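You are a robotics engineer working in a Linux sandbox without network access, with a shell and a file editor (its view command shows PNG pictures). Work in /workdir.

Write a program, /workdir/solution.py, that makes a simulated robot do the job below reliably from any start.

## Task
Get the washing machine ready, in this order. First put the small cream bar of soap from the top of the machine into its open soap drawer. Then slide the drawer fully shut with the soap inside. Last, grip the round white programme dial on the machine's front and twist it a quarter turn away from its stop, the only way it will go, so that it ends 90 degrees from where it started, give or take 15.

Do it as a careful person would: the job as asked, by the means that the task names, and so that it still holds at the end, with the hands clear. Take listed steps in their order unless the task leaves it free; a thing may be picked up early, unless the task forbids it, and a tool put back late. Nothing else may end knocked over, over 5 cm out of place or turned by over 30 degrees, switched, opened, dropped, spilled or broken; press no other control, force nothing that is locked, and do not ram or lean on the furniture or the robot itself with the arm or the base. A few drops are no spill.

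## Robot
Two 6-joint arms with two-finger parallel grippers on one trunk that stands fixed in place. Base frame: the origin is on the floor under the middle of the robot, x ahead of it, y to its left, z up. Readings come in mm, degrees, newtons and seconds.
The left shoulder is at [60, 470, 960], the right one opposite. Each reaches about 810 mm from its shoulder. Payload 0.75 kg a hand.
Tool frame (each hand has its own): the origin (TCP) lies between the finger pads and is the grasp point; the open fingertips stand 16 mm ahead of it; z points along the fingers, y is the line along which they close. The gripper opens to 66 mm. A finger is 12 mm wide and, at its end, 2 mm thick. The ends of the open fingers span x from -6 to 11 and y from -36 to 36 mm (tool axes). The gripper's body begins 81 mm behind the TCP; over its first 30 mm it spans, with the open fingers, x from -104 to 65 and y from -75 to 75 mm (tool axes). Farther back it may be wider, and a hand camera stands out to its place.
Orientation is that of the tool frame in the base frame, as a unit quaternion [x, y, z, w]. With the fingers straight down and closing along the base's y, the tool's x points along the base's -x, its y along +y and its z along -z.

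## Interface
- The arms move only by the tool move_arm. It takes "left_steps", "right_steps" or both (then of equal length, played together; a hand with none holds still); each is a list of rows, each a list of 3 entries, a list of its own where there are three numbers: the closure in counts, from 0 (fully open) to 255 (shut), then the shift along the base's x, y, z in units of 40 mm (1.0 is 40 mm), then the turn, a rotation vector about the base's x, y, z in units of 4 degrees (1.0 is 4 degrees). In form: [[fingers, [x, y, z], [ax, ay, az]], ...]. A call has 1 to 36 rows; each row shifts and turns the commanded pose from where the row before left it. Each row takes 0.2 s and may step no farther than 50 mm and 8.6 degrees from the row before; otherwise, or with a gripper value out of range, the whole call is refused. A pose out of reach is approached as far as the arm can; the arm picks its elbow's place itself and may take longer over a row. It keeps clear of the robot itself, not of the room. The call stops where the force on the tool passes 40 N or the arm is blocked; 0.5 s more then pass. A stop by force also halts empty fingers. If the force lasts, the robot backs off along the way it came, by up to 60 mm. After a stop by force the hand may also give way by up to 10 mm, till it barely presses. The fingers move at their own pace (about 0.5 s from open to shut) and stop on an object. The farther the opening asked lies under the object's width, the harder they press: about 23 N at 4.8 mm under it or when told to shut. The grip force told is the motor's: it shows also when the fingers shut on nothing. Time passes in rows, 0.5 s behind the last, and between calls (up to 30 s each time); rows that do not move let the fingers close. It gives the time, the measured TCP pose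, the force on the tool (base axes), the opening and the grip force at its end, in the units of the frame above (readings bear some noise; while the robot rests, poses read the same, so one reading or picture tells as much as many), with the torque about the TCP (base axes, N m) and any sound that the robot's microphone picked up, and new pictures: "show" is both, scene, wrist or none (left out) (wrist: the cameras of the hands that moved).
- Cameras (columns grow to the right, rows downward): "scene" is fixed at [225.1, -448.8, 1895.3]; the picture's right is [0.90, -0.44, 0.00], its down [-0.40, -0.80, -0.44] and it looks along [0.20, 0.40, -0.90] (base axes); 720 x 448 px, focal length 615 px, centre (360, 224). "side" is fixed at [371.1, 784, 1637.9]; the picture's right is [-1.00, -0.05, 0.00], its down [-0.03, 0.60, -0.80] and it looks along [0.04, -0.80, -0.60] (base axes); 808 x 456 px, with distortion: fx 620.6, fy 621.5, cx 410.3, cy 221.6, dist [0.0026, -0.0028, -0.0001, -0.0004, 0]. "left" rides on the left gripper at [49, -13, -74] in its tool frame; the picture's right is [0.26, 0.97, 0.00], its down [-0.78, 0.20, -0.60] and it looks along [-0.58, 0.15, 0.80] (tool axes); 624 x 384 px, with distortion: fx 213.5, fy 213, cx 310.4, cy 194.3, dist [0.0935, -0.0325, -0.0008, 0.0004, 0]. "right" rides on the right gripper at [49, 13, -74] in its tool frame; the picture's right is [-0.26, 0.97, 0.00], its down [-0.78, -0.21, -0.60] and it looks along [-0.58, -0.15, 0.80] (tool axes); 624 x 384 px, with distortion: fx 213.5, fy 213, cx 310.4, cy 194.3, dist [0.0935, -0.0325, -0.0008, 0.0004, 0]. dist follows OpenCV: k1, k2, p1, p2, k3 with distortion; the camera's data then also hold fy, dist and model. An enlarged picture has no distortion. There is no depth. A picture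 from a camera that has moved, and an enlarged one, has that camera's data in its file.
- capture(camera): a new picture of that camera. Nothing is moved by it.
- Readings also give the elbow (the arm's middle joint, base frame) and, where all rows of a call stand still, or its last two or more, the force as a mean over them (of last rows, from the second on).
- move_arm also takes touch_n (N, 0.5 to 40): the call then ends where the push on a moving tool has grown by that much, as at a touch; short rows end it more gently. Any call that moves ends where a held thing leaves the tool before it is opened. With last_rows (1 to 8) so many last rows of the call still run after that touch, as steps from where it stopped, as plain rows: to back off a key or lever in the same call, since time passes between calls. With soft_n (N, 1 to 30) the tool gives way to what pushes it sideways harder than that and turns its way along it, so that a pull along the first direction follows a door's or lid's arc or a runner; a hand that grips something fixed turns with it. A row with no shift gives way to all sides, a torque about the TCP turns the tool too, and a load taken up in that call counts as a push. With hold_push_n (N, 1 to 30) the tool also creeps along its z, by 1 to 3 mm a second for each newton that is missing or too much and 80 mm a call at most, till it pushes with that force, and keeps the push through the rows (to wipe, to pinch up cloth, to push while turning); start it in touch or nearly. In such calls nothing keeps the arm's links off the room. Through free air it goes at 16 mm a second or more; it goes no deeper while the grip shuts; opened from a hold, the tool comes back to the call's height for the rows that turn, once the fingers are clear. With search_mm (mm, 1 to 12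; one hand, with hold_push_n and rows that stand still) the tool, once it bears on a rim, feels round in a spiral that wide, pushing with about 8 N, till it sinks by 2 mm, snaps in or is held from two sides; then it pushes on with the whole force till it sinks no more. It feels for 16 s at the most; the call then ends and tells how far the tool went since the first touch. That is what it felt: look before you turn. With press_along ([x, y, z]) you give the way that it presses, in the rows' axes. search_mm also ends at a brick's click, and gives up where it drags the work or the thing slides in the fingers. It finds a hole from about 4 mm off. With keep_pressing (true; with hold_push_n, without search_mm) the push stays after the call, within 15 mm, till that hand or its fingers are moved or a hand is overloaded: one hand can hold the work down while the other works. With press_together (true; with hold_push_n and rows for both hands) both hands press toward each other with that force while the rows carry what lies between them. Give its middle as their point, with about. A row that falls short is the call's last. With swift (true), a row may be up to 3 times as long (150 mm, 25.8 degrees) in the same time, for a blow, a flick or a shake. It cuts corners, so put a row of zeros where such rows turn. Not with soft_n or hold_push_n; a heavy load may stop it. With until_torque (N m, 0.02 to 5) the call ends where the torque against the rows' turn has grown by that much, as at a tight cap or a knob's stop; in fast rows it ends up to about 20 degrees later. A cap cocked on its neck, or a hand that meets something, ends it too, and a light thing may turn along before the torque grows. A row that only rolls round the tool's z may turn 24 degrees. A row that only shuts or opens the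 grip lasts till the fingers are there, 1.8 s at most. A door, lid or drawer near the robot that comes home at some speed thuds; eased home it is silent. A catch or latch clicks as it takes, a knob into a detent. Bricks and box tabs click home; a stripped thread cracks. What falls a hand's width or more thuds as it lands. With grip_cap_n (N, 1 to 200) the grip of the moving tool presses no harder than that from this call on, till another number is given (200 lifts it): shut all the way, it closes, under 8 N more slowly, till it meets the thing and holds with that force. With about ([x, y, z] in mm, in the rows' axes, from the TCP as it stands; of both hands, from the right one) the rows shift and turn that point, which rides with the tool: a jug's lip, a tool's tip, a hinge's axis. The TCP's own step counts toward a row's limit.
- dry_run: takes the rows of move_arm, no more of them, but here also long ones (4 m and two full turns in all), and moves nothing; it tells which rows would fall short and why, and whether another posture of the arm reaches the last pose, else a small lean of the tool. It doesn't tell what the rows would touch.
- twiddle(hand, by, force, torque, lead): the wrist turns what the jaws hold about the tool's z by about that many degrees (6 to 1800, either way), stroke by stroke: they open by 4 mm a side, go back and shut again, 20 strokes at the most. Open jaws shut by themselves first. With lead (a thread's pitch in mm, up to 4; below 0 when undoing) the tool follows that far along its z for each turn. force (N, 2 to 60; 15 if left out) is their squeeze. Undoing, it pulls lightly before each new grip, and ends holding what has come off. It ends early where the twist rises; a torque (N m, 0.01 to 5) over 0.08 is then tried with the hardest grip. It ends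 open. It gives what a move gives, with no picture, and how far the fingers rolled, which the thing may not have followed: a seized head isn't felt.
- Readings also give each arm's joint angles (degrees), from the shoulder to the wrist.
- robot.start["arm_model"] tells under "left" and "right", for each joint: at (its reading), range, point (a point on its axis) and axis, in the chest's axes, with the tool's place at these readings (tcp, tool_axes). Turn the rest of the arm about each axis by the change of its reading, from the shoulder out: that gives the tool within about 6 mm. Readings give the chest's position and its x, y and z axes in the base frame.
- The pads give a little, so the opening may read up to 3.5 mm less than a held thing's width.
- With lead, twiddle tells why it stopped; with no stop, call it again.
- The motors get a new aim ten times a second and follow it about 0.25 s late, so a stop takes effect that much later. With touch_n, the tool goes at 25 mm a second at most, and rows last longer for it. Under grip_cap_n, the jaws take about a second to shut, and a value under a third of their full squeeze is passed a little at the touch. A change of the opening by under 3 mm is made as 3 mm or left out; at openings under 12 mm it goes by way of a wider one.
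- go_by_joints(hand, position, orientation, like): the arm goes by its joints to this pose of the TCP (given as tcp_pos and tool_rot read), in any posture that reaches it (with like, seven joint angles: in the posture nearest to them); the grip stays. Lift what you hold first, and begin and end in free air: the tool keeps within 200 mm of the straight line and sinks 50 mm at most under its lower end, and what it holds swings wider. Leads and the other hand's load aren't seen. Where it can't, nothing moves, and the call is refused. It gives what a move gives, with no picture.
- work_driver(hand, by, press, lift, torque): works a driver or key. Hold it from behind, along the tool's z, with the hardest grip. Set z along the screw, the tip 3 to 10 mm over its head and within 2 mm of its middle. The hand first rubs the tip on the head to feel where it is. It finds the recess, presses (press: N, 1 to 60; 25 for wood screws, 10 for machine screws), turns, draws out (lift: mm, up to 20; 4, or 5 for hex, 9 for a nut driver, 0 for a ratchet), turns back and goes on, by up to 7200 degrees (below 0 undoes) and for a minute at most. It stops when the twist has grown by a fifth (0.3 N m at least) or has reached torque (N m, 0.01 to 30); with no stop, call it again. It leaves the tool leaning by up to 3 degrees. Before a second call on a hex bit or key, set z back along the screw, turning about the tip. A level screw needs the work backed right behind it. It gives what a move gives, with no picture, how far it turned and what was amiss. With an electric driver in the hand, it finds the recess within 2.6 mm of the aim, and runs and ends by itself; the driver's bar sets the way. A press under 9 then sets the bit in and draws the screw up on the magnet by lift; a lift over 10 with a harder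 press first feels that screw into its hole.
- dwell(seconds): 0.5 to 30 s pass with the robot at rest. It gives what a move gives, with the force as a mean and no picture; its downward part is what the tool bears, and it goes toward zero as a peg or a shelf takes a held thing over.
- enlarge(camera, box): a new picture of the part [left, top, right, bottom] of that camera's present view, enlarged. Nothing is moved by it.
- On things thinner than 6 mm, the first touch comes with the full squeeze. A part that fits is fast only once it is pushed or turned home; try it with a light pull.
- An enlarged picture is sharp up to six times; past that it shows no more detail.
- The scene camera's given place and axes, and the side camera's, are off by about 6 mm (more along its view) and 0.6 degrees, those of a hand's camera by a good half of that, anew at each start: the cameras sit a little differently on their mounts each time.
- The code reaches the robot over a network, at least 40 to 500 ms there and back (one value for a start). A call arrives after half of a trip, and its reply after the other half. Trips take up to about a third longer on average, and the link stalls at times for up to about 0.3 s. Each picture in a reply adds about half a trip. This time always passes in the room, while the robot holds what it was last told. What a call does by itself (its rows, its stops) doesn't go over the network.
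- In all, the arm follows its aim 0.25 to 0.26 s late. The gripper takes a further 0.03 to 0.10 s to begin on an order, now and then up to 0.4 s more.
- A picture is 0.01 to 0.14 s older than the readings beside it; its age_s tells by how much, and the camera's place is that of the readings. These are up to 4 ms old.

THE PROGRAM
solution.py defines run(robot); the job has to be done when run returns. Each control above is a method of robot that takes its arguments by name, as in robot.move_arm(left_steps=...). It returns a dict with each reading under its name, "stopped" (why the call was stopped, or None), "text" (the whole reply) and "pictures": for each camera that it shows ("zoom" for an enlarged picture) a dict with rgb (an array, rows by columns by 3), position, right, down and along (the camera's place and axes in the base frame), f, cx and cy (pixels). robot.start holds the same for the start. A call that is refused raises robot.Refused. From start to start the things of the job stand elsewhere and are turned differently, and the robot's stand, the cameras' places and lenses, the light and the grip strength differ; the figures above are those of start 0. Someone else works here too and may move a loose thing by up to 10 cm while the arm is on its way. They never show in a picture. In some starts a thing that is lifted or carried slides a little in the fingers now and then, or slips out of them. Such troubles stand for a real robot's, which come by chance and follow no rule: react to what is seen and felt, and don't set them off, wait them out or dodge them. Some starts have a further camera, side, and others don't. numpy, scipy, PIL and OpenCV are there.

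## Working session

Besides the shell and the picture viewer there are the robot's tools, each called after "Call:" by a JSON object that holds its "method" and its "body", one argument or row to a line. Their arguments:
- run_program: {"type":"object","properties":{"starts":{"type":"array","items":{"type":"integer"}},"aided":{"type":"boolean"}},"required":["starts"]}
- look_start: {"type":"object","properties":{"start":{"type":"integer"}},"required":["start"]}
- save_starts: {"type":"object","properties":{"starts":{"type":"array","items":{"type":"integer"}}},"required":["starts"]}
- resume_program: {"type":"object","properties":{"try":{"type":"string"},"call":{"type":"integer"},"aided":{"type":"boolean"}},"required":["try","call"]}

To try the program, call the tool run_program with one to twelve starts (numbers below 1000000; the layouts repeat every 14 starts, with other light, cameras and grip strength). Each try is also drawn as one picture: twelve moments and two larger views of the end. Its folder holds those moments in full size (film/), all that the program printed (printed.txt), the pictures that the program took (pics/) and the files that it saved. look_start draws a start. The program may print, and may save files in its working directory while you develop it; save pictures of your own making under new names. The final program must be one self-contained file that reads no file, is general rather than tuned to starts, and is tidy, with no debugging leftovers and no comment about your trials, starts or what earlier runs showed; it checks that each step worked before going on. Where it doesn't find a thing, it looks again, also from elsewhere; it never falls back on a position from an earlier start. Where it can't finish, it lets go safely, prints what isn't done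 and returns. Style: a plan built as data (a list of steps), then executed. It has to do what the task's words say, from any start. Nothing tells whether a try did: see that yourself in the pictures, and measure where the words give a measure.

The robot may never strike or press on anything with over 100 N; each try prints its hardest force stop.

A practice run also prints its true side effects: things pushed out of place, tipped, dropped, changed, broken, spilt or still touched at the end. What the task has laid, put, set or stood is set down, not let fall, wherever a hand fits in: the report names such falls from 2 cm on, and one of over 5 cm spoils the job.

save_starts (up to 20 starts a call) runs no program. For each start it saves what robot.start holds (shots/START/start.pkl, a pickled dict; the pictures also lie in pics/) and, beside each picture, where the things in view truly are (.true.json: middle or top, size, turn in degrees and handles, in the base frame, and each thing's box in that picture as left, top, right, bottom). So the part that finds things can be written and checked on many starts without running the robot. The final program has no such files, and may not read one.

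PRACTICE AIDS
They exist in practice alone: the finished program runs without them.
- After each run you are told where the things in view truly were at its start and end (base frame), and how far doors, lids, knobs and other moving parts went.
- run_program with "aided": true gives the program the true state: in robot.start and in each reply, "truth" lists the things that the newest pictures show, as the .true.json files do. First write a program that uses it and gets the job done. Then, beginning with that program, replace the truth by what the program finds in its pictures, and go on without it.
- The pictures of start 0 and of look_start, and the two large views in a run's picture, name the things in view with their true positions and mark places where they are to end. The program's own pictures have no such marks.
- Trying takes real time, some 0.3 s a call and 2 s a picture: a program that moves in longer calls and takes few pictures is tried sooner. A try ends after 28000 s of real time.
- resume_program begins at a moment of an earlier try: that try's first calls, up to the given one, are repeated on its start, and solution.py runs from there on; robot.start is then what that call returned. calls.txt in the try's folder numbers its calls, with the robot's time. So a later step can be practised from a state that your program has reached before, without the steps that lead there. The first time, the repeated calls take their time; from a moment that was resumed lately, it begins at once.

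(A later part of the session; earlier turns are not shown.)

```bash
cd /workdir/dev && ls -la && cat mk.sh && cat p0_head.py p3_arm.py
```

```text
total 70856
drwxr-xr-x 2 agent agent     4096 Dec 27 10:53 .
drwxr-xr-x 7 agent agent     4096 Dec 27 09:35 ..
-rw-r--r-- 1 agent agent      233 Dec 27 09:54 FP.json
-rw-r--r-- 1 agent agent     3493 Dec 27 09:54 FX.pkl
-rw-r--r-- 1 agent agent      902 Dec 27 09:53 MP.json
-rw-r--r-- 1 agent agent     7191 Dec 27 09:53 X.pkl
-rw-r--r-- 1 agent agent     2543 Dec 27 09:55 base.py
-rwxr-xr-x 1 agent agent       55 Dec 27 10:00 build.sh
-rw-r--r-- 1 agent agent     4529 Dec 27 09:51 calib.py
-rw-r--r-- 1 agent agent     3322 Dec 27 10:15 cams.pkl
-rw-r--r-- 1 agent agent      383 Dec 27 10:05 data.py
-rw-r--r-- 1 agent agent     2724 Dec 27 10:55 dev_job.py
-rw-r--r-- 1 agent agent     1782 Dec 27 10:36 dev_log.py
-rw-r--r-- 1 agent agent      605 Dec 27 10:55 harness.py
-rw-r--r-- 1 agent agent 72308499 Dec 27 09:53 ims.pkl
-rwxr-xr-x 1 agent agent      235 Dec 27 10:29 lg.sh
-rw-r--r-- 1 agent agent      624 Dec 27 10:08 lib.py
-rwxr-xr-x 1 agent agent      205 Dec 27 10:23 mk.sh
-rw-r--r-- 1 agent agent      187 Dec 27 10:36 p0_head.py
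-rw-r--r-- 1 agent agent    12124 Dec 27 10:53 p1_fit.py
-rw-r--r-- 1 agent agent     7657 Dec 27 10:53 p2_models.py
-rw-r--r-- 1 agent agent     8556 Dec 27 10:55 p3_arm.py
-rw-r--r-- 1 agent agent     8070 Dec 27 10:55 p4_see.py
-rw-r--r-- 1 agent agent     4212 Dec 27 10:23 p5_hand.py
-rw-r--r-- 1 agent agent    22103 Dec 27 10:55 p6_job.py
-rw-r--r-- 1 agent agent     6602 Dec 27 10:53 scenecams.pkl
-rw-r--r-- 1 agent agent      928 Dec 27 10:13 show.py
-rw-r--r-- 1 agent agent     1153 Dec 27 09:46 t1.py
-rw-r--r-- 1 agent agent      584 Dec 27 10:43 t10.py
-rw-r--r-- 1 agent agent      406 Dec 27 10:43 t11.py
-rw-r--r-- 1 agent agent      912 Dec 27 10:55 t12.py
-rw-r--r-- 1 agent agent      546 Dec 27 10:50 t13.py
-rw-r--r-- 1 agent agent     1092 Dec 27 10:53 t14.py
-rw-r--r-- 1 agent agent     2538 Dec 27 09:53 t2.py
-rw-r--r-- 1 agent agent     4111 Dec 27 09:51 t3.py
-rw-r--r-- 1 agent agent     1805 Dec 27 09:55 t4.py
-rw-r--r-- 1 agent agent      887 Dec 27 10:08 t5.py
-rw-r--r-- 1 agent agent     1420 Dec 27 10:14 t6.py
-rw-r--r-- 1 agent agent      578 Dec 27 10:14 t7.py
-rw-r--r-- 1 agent agent     1196 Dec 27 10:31 t8.py
-rw-r--r-- 1 agent agent      777 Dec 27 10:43 t9.py
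-rw-r--r-- 1 agent agent     1355 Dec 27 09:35 util.py
-rw-r--r-- 1 agent agent     1998 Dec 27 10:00 x1.py
-rw-r--r-- 1 agent agent     3691 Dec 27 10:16 x2.py
-rw-r--r-- 1 agent agent     1043 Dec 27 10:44 x3.py
#!/bin/bash
cd /workdir/dev; ./build.sh p0_head.py p1_fit.py p2_models.py p3_arm.py p4_see.py p5_hand.py p6_job.py "$@"
python3 -c "import runpy,os;os.chdir('/tmp');runpy.run_path('/workdir/solution.py')"
from collections import Counter
from functools import cached_property
from typing import Callable, NamedTuple

import cv2
import numpy as np
from scipy.spatial.transform import Rotation

# ---------------------------------------------------------------- the arm

class Trouble(Exception):
    """A step can't be done as planned."""


def lean(heading, pitch, roll=0.0, spin=0.0):
    """Tool axes: fingers down, pitched forward along a heading, rolled about it, and spun about themselves."""
    return (turn([0, 0, heading]) @ turn([roll, 0, 0]) @ turn([0, -pitch, 0]) @ np.diag([-1.0, 1, -1])
            @ turn([0, 0, spin]))


def blend(a, b, share):
    """The pose that lies a share of the way from a to b."""
    return frame(a[:3, 3] + share * (b[:3, 3] - a[:3, 3]), turn(share * turn_of(b[:3, :3] @ a[:3, :3].T)) @ a[:3, :3])


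def apart(a, b):
    return np.linalg.norm(a[:3, 3] - b[:3, 3]), np.linalg.norm(turn_of(a[:3, :3] @ b[:3, :3].T))


class Arm:
    """One arm. Its joints stick within a band round their aim, so each aim leads its joint by that band."""

    BAND = np.array([0.2, 1.3, 0.5, 0.25, 0.3, 0.25])

    def __init__(self, robot, side):
        self.robot, self.side, self.reply, self.closure = robot, side, robot.start, 0
        model = robot.start["arm_model"][side]
        self.used = [k for k, axis in enumerate(model["axis"]) if np.any(axis)]
        chest = frame(robot.start["chest position"], np.array(robot.start["chest axes"], float).T)
        self.axes = unit(np.array(model["axis"], float)[self.used]) @ chest[:3, :3].T
        self.points = apply(chest, np.array(model["point"], float)[self.used])
        self.rest, self.range = np.array(model["at"], float)[self.used], np.array(model["range"], float)[self.used]
        self.rest_pose = chest @ frame(model["tcp"], Rotation.from_matrix(np.array(model["tool_axes"]).T).as_matrix())
        self.shoulder = self.points[1]
        self.wrist_back = float(np.linalg.norm(self.rest_pose[:3, 3] - self.points[4]))
        self.aim, self.band = self.joints, self.BAND.copy()
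        plumb = frame(self.read_pose[:3, 3], lean(0, 0))
        if apart(plumb, self.read_pose)[1] < 4:
            self.aim = self.solve(plumb, self.joints)
        self.middle, self.way = np.zeros(6), np.zeros(6)

    def reading(self, name):
        return np.array(self.reply[f"{self.side}_{name}"], float)

    @property
    def joints(self):
        return self.reading("joint angles")[self.used]

    @property
    def read_pose(self):
        return frame(self.reading("tcp_pos"), Rotation.from_quat(self.reading("tool_rot")).as_matrix())

    @property
    def gap(self):
        return float(self.reading("finger_gap"))

    def chain(self, joints):
        """The tool's pose and its Jacobian (mm and degrees per degree)."""
        pose, axes, points = np.eye(4), [], []
        for axis, point, rotation in zip(self.axes, self.points, turn(self.axes * (joints - self.rest)[:, None])):
            axes.append(pose[:3, :3] @ axis)
            points.append(apply(pose, point))
            pose = pose @ frame(point - rotation @ point, rotation)
        pose = pose @ self.rest_pose
        return pose, np.vstack([np.radians(np.cross(axes, pose[:3, 3] - np.array(points))).T, np.array(axes).T])

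    def solve(self, pose, seed):
        """Joint angles for a pose, near the seed; None if there are none."""
        joints, scale = np.array(seed, float), np.array([1, 1, 1, 4, 4, 4.0])
        for _ in range(60):
            now, jacobian = self.chain(joints)
            miss = np.r_[pose[:3, 3] - now[:3, 3], turn_of(pose[:3, :3] @ now[:3, :3].T)] * scale
            if np.abs(miss).max() < 0.02:
                return joints
            jacobian = jacobian * scale[:, None]
            step = np.linalg.solve(jacobian.T @ jacobian + 1e-3 * np.eye(6), jacobian.T @ miss)
            joints += step * min(1.0, 20 / np.abs(step).max())
            joints[2] = max(joints[2], 15.0)
        return None

    def posture(self, pose):
        """The elbow-up posture for a pose with the wrist bent its usual way, or None."""
        wrist = pose[:3, 3] - self.wrist_back * pose[:3, 2] - self.shoulder
        bearing = np.degrees(np.arctan2(wrist[1], wrist[0])) * np.sign(self.axes[0][2])
        for swivel in (0, -70, 70):
            joints = self.solve(pose, [bearing, 20, 90, swivel, 50, 0])
            if joints is not None:
                if joints[4] < 0:
                    joints[3:] = joints[3] + 180, -joints[4], joints[5] + 180
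                joints[3:] = wrap(joints[3:])
                return joints if self.allows(joints) else None
        return None

    def allows(self, joints, margin=4.0):
        return bool(np.all((joints > self.range[:, 0] + margin) & (joints < self.range[:, 1] - margin)))

    def stretch(self, pose):
        """Distance from the shoulder to the wrist."""
        return float(np.linalg.norm(pose[:3, 3] - self.wrist_back * pose[:3, 2] - self.shoulder))

    def send(self, rows, **options):
        self.reply = self.robot.move_arm(**{f"{self.side}_steps": rows}, **options)
        return self.reply

    def wait(self, rows=1, **options):
        return self.send([[self.closure, [0, 0, 0], [0, 0, 0]]] * rows, **options)

    def set_gap(self, gap, **options):
        self.closure = int(np.clip(round(255 * (1 - gap / FULL_GAP)), 0, 255))
        self.wait(3, **options)

    def press(self, direction, newtons, rows):
        """Lets the tool creep along a direction of the base frame until it pushes with a force."""
        self.wait(rows, hold_push_n=newtons, press_along=direction.tolist())
        self.restart_aim()

    def restart_aim(self):
        self.aim, self.middle, self.way = self.joints, np.zeros(6), np.zeros(6)

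    def rows_between(self, a, b, speed):
        """Rows that take the aim from joint angles a to b, and the aim after each."""
        far, turned = apart(self.chain(a)[0], self.chain(b)[0])
        count = int(max(1, np.ceil(far / (0.2 * speed)), np.ceil(max(turned, np.abs(b - a).max()) / 6)))
        while True:
            aims = [a + (b - a) * k / count for k in range(count + 1)]
            poses = [self.chain(aim)[0] for aim in aims]
            steps = [(q[:3, 3] - p[:3, 3], turn_of(q[:3, :3] @ p[:3, :3].T)) for p, q in zip(poses, poses[1:])]
            if all(np.linalg.norm(shift) < 48 and np.linalg.norm(twist) < 8.4 for shift, twist in steps):
                return [([self.closure, (shift / 40).tolist(), (twist / 4).tolist()], aim)
                        for (shift, twist), aim in zip(steps, aims[1:])]
            count += 1

    def drive(self, postures, speed=120.0, touching=False, **options):
        """Goes through postures, straight in the joints. Returns why it was stopped, or None."""
        here, aim, rows = self.joints, self.aim, []
        before, way = here, np.zeros(6)
        for there in postures:
            way = np.where(np.abs(there - here) > 0.12, np.sign(there - here), 0)
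            held = np.clip(aim - here, self.middle - 0.6 * self.band, self.middle + 0.6 * self.band)
            lead = np.where(way != 0, self.middle + way * self.band, held)
            if np.abs(there - here).max() < 12 and np.abs(here + lead - aim).max() > 0.3:
                rows += self.rows_between(aim, here + lead, 240)
                aim = here + lead
            rows += self.rows_between(aim, there + lead, speed)
            if there is not postures[-1]:
                before = there
            here, aim = there, there + lead
        rows.append(([self.closure, [0, 0, 0], [0, 0, 0]], aim))
        for k in range(0, len(rows), 36):
            self.send([row for row, _ in rows[k:k + 36]], **options)
            self.aim = rows[k:k + 36][-1][1]
            stopped = self.reply["stopped"] or next((key for key in self.reply if "out of reach" in key), None)
            if stopped:
                self.restart_aim()
                return stopped
        if touching:
            self.way = np.zeros(6)
        else:
            self.learn(before, way)
        return None

    def learn(self, before, way):
        """Moves each joint's band so that it explains where the joint came to rest."""
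        lag, moved = self.aim - self.joints, (self.joints - before) * way > 0.15
        edge = self.middle + way * self.band
        outside = (lag - edge) * way > 0
        reversed_ = (self.way == -way) & (np.abs(self.joints - before) < 10) & (moved | outside)
        self.band = np.clip(self.band + np.where(reversed_, 0.25 * (lag - edge) * way, 0), 0.7 * self.BAND, 1.5 * self.BAND)
        self.middle = np.where(moved | outside, lag - way * self.band, self.middle).clip(-4, 4)
        self.way = np.where(moved, way, self.way)
```

```bash
cd /workdir/dev && cat p6_job.py
```

```text
# ---------------------------------------------------------------- the job

PARKED = {"left": frame([300, 640, 1130], lean(20, 15)), "right": frame([280, -700, 1120], lean(0, 10))}
TOP_LOOKOUTS = [frame([-60, y, 1020], lean(heading, 14)) for y, heading in ((-30, 15), (-170, 10), (40, 45))]
FRONT_LOOKOUTS = [frame([-70, 60, 930], lean(30, 25)), frame([-45, 110, 950], lean(35, 20))]
DIAL_TURN = 90.0


class Touch(NamedTuple):
    """A way to go at the soap, with the hand's pose in the soap's frame, and the stroke that it makes from there."""
    kind: str
    cost: float
    pose: np.ndarray
    stroke: tuple = (0, 0, 0)


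def tip_at(position, axes):
    return frame(position, axes) @ frame([-3, 0, -16])


def takes():
    """Grips across the soap towards one end, so that its other end reaches down into the drawer."""
    for pitch, roll in grid((36, 39, 42), (0, 4, -4, 8, -8)):
        yield Touch("take", 0.8 * (pitch - 36) + 2.5 * abs(roll), frame([-16, 0, 11.5 + 0.45 * abs(roll)], lean(0, pitch, roll)))


def fetches():
    """Pinches of one end, square or askew, which reach farther and serve to draw the soap nearer."""
    for pitch, skew in grid((42, 48, 54, 59), (0, 12, -12, 24, -24)):
        (length, width, _), sin, cos = SOAP_HALF, np.sin(np.radians(abs(skew))), np.cos(np.radians(skew))
        tip = [width * sin - length * cos + 13, np.sign(skew) * sin * (length - (width * sin + 6.5) / cos), 1.5]
        yield Touch("fetch", 60 + 0.8 * (pitch - 42) + 0.7 * abs(skew), frame(axes=turn([0, 0, skew])) @ tip_at(tip, lean(0, pitch)))


def swings():
    """Pushes on the side of the soap's far end, which turn it lengthwise to the arm."""
    for pitch, side, slant in grid((30, 38, 46), (1, -1), (0, 20)):
        yield Touch("swing", 200 + 0.5 * pitch, tip_at([27, -38 * side, 1], lean(side * (90 - slant), pitch)), (0, 52 * side, 0))


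def hover(pose):
    """Where the hand first looks at a touch: drawn back, higher, and leaning no more than 48 degrees."""
    excess = max(0.0, np.degrees(np.arccos(-pose[2, 2])) - 48)
    return raised(back(pose @ frame(axes=turn([0, excess, 0])), 100), 20)


class Job:
    """What is known of the room, and the steps of the job. Poses are in the machine's frame."""

    def __init__(self, robot):
        self.robot, self.arm = robot, Arm(robot, "right")
        self.arms = {"left": Arm(robot, "left"), "right": self.arm}
        self.hand = self.slide = self.hold = self.dial_start = None
        self.obstacles, self.fixed_cameras = np.zeros((0, 3)), {}
        self.stretch_limit, self.push, self.dial_way, self.regrips = 599.0, 8.0, 1, 2
        self.surveyed = self.let_go = self.stowed = self.latched = self.shut = self.dial_set = self.clear = False

    # -- looking

    def picture(self, camera):
        return View(self.robot.capture(camera=camera)["pictures"][camera])

    def park(self, side):
        arm = self.arms[side]
        arm.drive([arm.posture(PARKED[side])], 200)

    def survey(self):
        """Finds the machine, how far its drawer stands out, and what stands on it."""
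        self.park("left")
        self.park("right")
        for name in ("scene", "side", "right"):
            if name not in self.robot.start["pictures"]:
                continue
            if name == "right":
                self.arm.drive([self.arm.posture(frame([330, -200, 1120], lean(20, 10)))], 200)
            view = self.picture(name)
            found = find_machine(view, 2.5 if name == "right" else 0.6)
            if found:
                break
        else:
            raise Trouble("no camera shows the machine")
        machine, camera = found
        if name != "right":
            self.fixed_cameras[name] = camera
        self.slide, self.obstacles = find_slide(view, camera)[0], find_obstacles(view, camera)
        self.hand = Hand(self.robot, self.arm, machine)

    def look_round(self):
        """Adds the things on the top that only the hand's camera shows."""
        for lookout in (TOP_LOOKOUTS[2], TOP_LOOKOUTS[0]):
            self.travel(lookout, 200, 25)
            view = self.hand.look()
            if self.hand.locate(view, self.slide, 12, 3):
                self.surveyed = True
                for thing in find_obstacles(view, self.hand.camera(view)):
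                    if np.all(np.linalg.norm(self.obstacles[:, :2] - thing[:2], axis=1) > 70):
                        self.obstacles = np.vstack([self.obstacles, thing])
                return
        raise Trouble("the hand's camera doesn't find the machine")

    def spot_soap(self, view, camera_of, spots, doubt, around=40.0):
        """The soap's pose and the change that it asks of the camera's, or None."""
        found = [fit_soap(view, camera_of, spot, doubt, around) for spot in spots]
        found = [(fit, soap) for fit, soap in found if fit.support > 0.58 and fit.count >= 40]
        if found:
            fit, soap = max(found, key=lambda pair: pair[0].merit)
            return soap, fit.x
        return None

    def find_soap(self):
        """Looks for the soap on the top, from several places if need be."""
        hand = self.hand
        for lookout in TOP_LOOKOUTS:
            self.travel(lookout, speed=200, within=25)
            view = hand.look()
            hand.locate(view, self.slide, 12, 3)
            found = self.spot_soap(view, lambda x: hand.camera(view, x), soap_spots(view, hand.camera(view), 2), (2, 0.5))
            if found:
                return found[0]
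            for name, camera in self.fixed_cameras.items():
                view = self.picture(name)
                found = self.spot_soap(view, lambda x: camera @ nudge(0 * x), soap_spots(view, camera), (1, 1))
                if found:
                    return found[0]
        raise Trouble("the soap is not to be seen on the machine")

    def see_soap_again(self, soap, around, doubt):
        """The soap's pose, if it still lies about there. The hand's height and tilt are corrected by it."""
        hand, view = self.hand, self.hand.look()
        found = self.spot_soap(view, lambda x: hand.camera(view, x), [soap[:2, 3]], doubt, around)
        if not found or np.linalg.norm(found[0][:2, 3] - soap[:2, 3]) > 1.3 * around:
            raise Trouble("the soap is no longer seen where it lay")
        hand.error = hand.error + found[1]
        return found[0] if found[0][:3, 0] @ soap[:3, 0] > 0 else found[0] @ frame(axes=turn([0, 0, 180]))

    # -- moving

    def travel(self, pose, speed=120.0, within=15.0):
        """Goes to a pose, by a higher way where the straight one passes too near to something."""
        hand = self.hand
        room = min(20.0, clearance(hand.pose, self.obstacles) - 2, clearance(pose, self.obstacles) - 2)
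        for rise in (0, 40, 80, 120):
            detour = [raised(back(end, 0.5 * rise), 0.6 * rise) for end in (hand.pose, pose)] if rise else []
            if min(clearance(passed, self.obstacles) for passed in hand.route(detour + [pose])) >= room:
                break
        else:
            raise Trouble("something stands in the hand's way")
        if detour:
            hand.drive(detour, speed)
        hand.go(pose, speed, within)

    def back_off(self):
        """Lets go of anything but the soap, and draws the hand back into free air."""
        if not self.has_soap():
            self.let_go, self.hold = self.let_go or self.hold is not None, None
            self.arm.set_gap(FULL_GAP)
        if self.hand and self.hand.pose[2, 3] < TOP_Z + 90:
            drawn = back(self.hand.pose, 40)
            self.hand.drive([drawn, raised(drawn, 35)], 80)

    def holding(self):
        return self.arm.closure == 255 and 38 < self.arm.gap < 54

    def has_soap(self):
        return self.hold is not None and self.holding()

    # -- taking the soap

    def bearing(self, point):
        """The heading and distance of a point from the shoulder."""
        way = point[:2] - apply(np.linalg.inv(self.hand.machine), self.arm.shoulder)[:2]
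        return np.degrees(np.arctan2(way[1], way[0])), np.linalg.norm(way)

    def choose_touch(self, soap):
        """The best way to go at the soap where it lies, and the soap's pose with its x pointing away from the hand."""
        hand, rated = self.hand, []
        for end in (soap, soap @ frame(axes=turn([0, 0, 180]))):
            askew = wrap(turn_of(end[:3, :3])[2] - self.bearing(end[:, 3])[0])
            for touch in (*takes(), *fetches(), *swings()):
                if touch.kind == "swing" and not 40 < -askew * np.sign(touch.stroke[1]) < 100:
                    continue
                pose = end @ touch.pose
                poses = [hover(pose), back(pose, 48), pose, end @ frame(touch.stroke) @ touch.pose]
                stretch, room = max(map(hand.stretch, poses)), min(clearance(passed, self.obstacles) for passed in poses)
                if stretch < self.stretch_limit - 12 * (touch.kind == "take") and room > 3:
                    cost = touch.cost + max(0, stretch - 550) + 3 * max(0, stretch - 588) + 2 * max(0, 25 - room)
                    rated.append((cost, touch, end, poses))
        for _, touch, end, poses in sorted(rated, key=lambda option: option[0]):
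            if all(posture is not None and posture[4] > 8 for posture in map(hand.posture, poses)):
                return touch, end
        raise Trouble("the soap lies where the hand can't get at it")

    def close_in(self, soap):
        """Brings the hand to the soap in stages and looks at each. Returns the touch and the soap's pose."""
        touch, soap = self.choose_touch(soap)
        self.travel(hover(soap @ touch.pose), 150)
        touch, soap = self.choose_touch(self.see_soap_again(soap, 45, (10, 3)))
        self.travel(back(soap @ touch.pose, 48), 80, 4)
        soap = self.see_soap_again(soap, 16, (4, 1.2))
        if touch.kind == "swing":
            self.arm.set_gap(0)
        self.hand.go(soap @ touch.pose, 40, 3)
        return touch, self.see_soap_again(soap, 10, (2, 0.5)) if touch.kind == "take" else soap

    def take_soap(self):
        """One go at the soap. It ends lifted in a grip that suits the drawer, or lying better for the next go."""
        hand = self.hand
        if self.let_go and self.soap_in_drawer():
            return
        soap = self.find_soap()
        self.let_go = False
        touch, soap = self.close_in(soap)
        if touch.kind == "swing":
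            hand.drive([soap @ frame(touch.stroke) @ touch.pose], 40, touching=True)
            hand.drive([raised(back(hand.pose, 40), 35)], 80)
            self.arm.set_gap(FULL_GAP)
            return
        self.arm.set_gap(0)
        self.arm.wait(2)
        if touch.kind == "fetch" and self.arm.gap > 20:
            start, end = hand.pose, self.free_place(self.grip_on(soap))
            hand.drive([raised(blend(start, end, share), 4) for share in np.linspace(0.15, 1, 7)], 60, touching=True)
            self.back_off()
            return
        if not self.holding():
            raise Trouble("the fingers did not close on the soap's sides")
        self.hold = self.grip_on(soap)
        hand.go(raised(back(hand.pose, 20), 15), 60, 12)
        self.check_grip()

    def grip_on(self, soap):
        """The soap's pose in the tool frame, once the fingers have squared and centred it."""
        hold = np.linalg.inv(self.hand.pose) @ soap
        along = unit(hold[:3, 0] * [1, 0, 1] * np.sign(hold[2, 0]))
        return frame(hold[:3, 3] * [1, 0, 1], np.column_stack([along, [0, 1, 0], np.cross(along, [0, 1, 0])]))

    def check_grip(self):
        if not self.has_soap():
            raise Trouble("the soap slipped out of the fingers")

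    def see_hold(self):
        """Checks how the soap sits in the fingers. Returns the picture, with the soap masked."""
        hand, view = self.hand, self.hand.look()
        self.arm.wait()
        self.check_grip()
        fit = search(view.blue, soap_silhouette, lambda x: np.linalg.inv(hand.mount) @ nudge(x) @ self.hold,
                     [9, 1, 9, 1, 12, 1], 8, tries=16)
        if fit.support > 0.6:
            self.hold = hand.mount @ fit.pose
        view.masked = view.masked | cover(view, apply(np.linalg.inv(hand.mount) @ self.hold, soap_corners()))
        return view

    def free_place(self, hold):
        """The hand's pose with the soap on a free part of the top, from where it is easily taken."""
        here, rated = self.hand.pose, []
        for x, y, askew in grid(np.arange(70, 200, 30), np.arange(-160, 61, 30), (24, -24)):
            heading, distance = self.bearing(np.array([x, y]))
            pose = soap_at([x, y, heading + askew]) @ np.linalg.inv(hold)
            room = min(clearance(blend(here, pose, share), self.obstacles) for share in (0.25, 0.5, 0.75, 1))
            rated.append((np.dot(apart(here, pose), [1, 2]) + 5 * max(0, distance - 645) + 6 * max(0, 40 - room), pose))
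        return min(rated, key=lambda option: option[0])[1]

    def lay_soap_down(self):
        hand, place = self.hand, self.free_place(self.hold) @ self.hold
        self.travel(raised(place @ np.linalg.inv(self.hold), 30), 80, 6)
        hand.locate(self.see_hold(), self.slide, 5, 1.5)
        hand.drive([place @ np.linalg.inv(self.hold)], 30, touching=True)
        self.hold = None
        self.back_off()

    # -- stowing the soap

    def over_drawer(self, y, z, pitch):
        return frame([TRAY_FRONT - self.slide + 63, y, z], lean(90, pitch, -10, 180))

    def over_bay(self, pitch, height):
        """The hand's pose with the soap's lower end at a height in or over the wide bay."""
        low = apply(frame(axes=self.over_drawer(0, 0, pitch)[:3, :3]) @ self.hold, soap_corners()).min(0)
        lowest = RIM_Z + 5 - 81 * np.cos(np.radians(pitch)) + 104 * np.sin(np.radians(pitch))
        return self.over_drawer(WIDE_BAY_Y[0] + max(9 - low[1], 32), max(height - low[2], lowest), pitch)

    def stow_soap(self):
        """Carries the soap over the top and the drawer, and sets it down on one end in the wide bay."""
        hand, gripped = self.hand, self.hold
        for pose in (frame([45, 0, 912], lean(25, 32)), frame([45, 15, 945], lean(60, 32, 0, 180))):
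            self.travel(pose, 120, 20)
            self.check_grip()
        self.see_hold()
        if self.regrips and apart(self.hold, gripped)[0] > 8:
            self.regrips -= 1
            self.lay_soap_down()
            raise Trouble("the soap slid in the fingers, and is laid down for a new grip")
        self.travel(frame([-75, 130, 915], lean(90, 33, -10, 180)), 120, 20)
        located = hand.locate(self.see_hold(), self.slide, 10, 3)
        hand.go(self.over_bay(33, RIM_Z + 18), 80, 5)
        if not hand.locate(self.see_hold(), self.slide, 5, 1.5) and not located:
            raise Trouble("the hand's camera doesn't find the drawer")
        hand.go(self.over_bay(27, FLOOR_Z + 35), 50, 4)
        hand.locate(self.see_hold(), self.slide, 3, 1)
        place = self.over_bay(26, FLOOR_Z)
        for _ in range(2):
            if hand.pose[2, 3] > place[2, 3] + 5:
                hand.drive([place], 25, touching=True)
        self.arm.set_gap(self.arm.gap + 12)
        self.hold, self.let_go = None, True
        hand.go(self.over_drawer(place[1, 3], 900, 30), 50, 15)
        if not self.soap_in_drawer():
            raise Trouble("the soap is not to be seen in the drawer")

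    def soap_in_drawer(self):
        """Looks down into the drawer, from two places if need be."""
        self.arm.set_gap(FULL_GAP)
        for y in (215, 165):
            self.travel(self.over_drawer(y, 900, 30), 100, 20)
            view = self.hand.look()
            self.stowed = self.see_drawer(view, 8, 2.5) and cream_in_drawer(view, self.hand.camera(view), self.slide) > 400
            if self.stowed:
                break
        return self.stowed

    # -- the drawer

    def see_drawer(self, view, shift, tilt):
        """Finds the hand by the machine's fixed edges, and then how far the drawer stands out."""
        if not self.hand.locate(view, self.slide, shift, tilt, fixed_outline(self.slide)):
            return False
        slide, support = find_slide(view, self.hand.camera(view))
        if support > 0.15:
            self.slide = slide
        return support > 0.15

    def pushing(self, slide, off=0.0):
        """The hand's pose with its shut fingertips on the drawer's front. It leans more as the machine comes nearer."""
        return frame([-slide - off - 15, 140, 806], lean(10, float(np.interp(slide, [25, 170], [60, 5]))))

    def shut_drawer(self):
        """Slides the drawer most of the way in, eases it home with a set force, and looks whether it is flush."""
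        hand, start = self.hand, self.pushing(self.slide, 14)
        self.travel(raised(start, 80), 120, 8)
        hand.locate(hand.look(), self.slide, 8, 2.5)
        self.arm.set_gap(0)
        hand.go(raised(start, 45), 80, 6)
        hand.go(start, 50, 8)
        if self.slide > 30:
            hand.drive([self.pushing(slide) for slide in np.linspace(self.slide, 25, 8)], 60)
        self.arm.press(hand.machine[:3, 0], self.push, 20)
        self.latched = self.latched or "click" in str(self.arm.reply.get("heard"))
        self.slide, self.push = max(0.0, -hand.pose[0, 3] - 15), self.push + 6
        drawn = frame([-30, 0, 10]) @ hand.pose
        hand.drive([drawn, raised(drawn, 70)], 80)
        self.arm.set_gap(FULL_GAP)
        for lookout in FRONT_LOOKOUTS:
            self.travel(lookout, 120, 15)
            self.shut = self.see_drawer(hand.look(), 10, 3) and self.slide <= (5 if self.latched else 2)
            if self.shut:
                self.slide = 0.0
                return
        raise Trouble("the drawer is not seen to be shut")

    # -- the dial

    def at_dial(self, off=0.0, pitch=74.0):
        """The hand's pose with the middle of its pads on the dial's axis."""
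        return frame([-12 - off, 0, DIAL_Z], lean(0, pitch, 0, 180)) @ frame([-2, 0, -8])

    def see_dial(self):
        """How far the dial's pointer stands from where it was first seen."""
        hand = self.hand
        for off, pitch in ((32, 74), (42, 66)):
            hand.go(self.at_dial(off, pitch), 100, 6)
            view = hand.look()
            angle = read_dial(view, hand.camera(view)) if hand.locate(view, self.slide, 4, 1.5) else None
            if angle is not None:
                self.dial_start = angle if self.dial_start is None else self.dial_start
                return wrap(angle - self.dial_start)
        raise Trouble("the dial's pointer is not to be seen")

    def turn_dial(self):
        hand = self.hand
        self.travel(raised(self.at_dial(50, 58), 30), 120, 8)
        hand.locate(hand.look(), self.slide, 9, 3)
        turned = self.see_dial()
        for _ in range(3):
            rest = self.dial_way * DIAL_TURN - turned
            if abs(rest) > 7:
                blocked = self.twist(rest)
                turned = self.see_dial()
                if blocked and abs(turned) < 6:
                    self.dial_way = -self.dial_way
        self.dial_set = abs(abs(turned) - DIAL_TURN) <= 10
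        if not self.dial_set:
            raise Trouble(f"the dial stands {abs(turned):.0f} degrees from where it started")

    def twist(self, by):
        """Grips the dial, rolls the hand about its axis, and lets go. Tells whether the dial resisted."""
        hand, stopped = self.hand, None
        hand.go(self.at_dial(18), 50, 3)
        hand.go(self.at_dial(), 30, 3)
        self.arm.set_gap(0)
        self.arm.wait(2)
        if self.holding():
            gripped = frame([0, 0, -DIAL_Z]) @ hand.pose
            stopped = hand.drive([frame([0, 0, DIAL_Z], turn([angle, 0, 0])) @ gripped
                                  for angle in np.linspace(0, by, 2 + int(abs(by) / 4))[1:]], 40, touching=True, until_torque=0.8)
        self.arm.set_gap(FULL_GAP)
        hand.go(frame([-32, 0, 0]) @ hand.pose, 40, 12)
        return bool(stopped)

    # -- the end

    def withdraw(self):
        self.travel(frame([-110, -30, 960], lean(10, 35, 0, 180)), 120, 30)
        self.clear = True

    def give_up(self):
        """Lays down what is held, and takes the hand away."""
        if self.has_soap():
            self.travel(frame([45, 15, 945], lean(60, 32, 0, 180)), 120, 20)
            self.lay_soap_down()
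        if self.hand:
            self.withdraw()


# ---------------------------------------------------------------- the plan

class Step(NamedTuple):
    name: str
    act: Callable
    done: Callable
    tries: int


PLAN = [
    Step("find the washing machine", Job.survey, lambda job: job.hand is not None, 2),
    Step("see what stands on it", Job.look_round, lambda job: job.surveyed, 2),
    Step("take the soap", Job.take_soap, lambda job: job.has_soap() or job.stowed, 12),
    Step("put the soap into the drawer", Job.stow_soap, lambda job: job.stowed, 7),
    Step("shut the drawer", Job.shut_drawer, lambda job: job.shut, 3),
    Step("turn the dial a quarter turn", Job.turn_dial, lambda job: job.dial_set, 3),
    Step("take the hand away", Job.withdraw, lambda job: job.clear, 2),
]


def attempt(job, name, act):
    """Runs an action, and tells whether it ended without trouble."""
    try:
        act(job)
    except (Trouble, job.robot.Refused) as trouble:
        print(f"{name}: {trouble}")
        return False
    return True


def run(robot):
    """Works on the first step of the plan that isn't done, until none is left or one has used up its tries."""
    job, tries = Job(robot), Counter()
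    while left := [step for step in PLAN if not step.done(job)]:
        step = left[0]
        tries[step.name] += 1
        if tries[step.name] > step.tries:
            attempt(job, "let go", Job.give_up)
            print("Not done:", "; ".join(step.name for step in PLAN if not step.done(job)))
            return
        if not attempt(job, step.name, step.act):
            attempt(job, "back off", Job.back_off)
    print("The soap is in the drawer, the drawer is shut and the dial is turned.")
```

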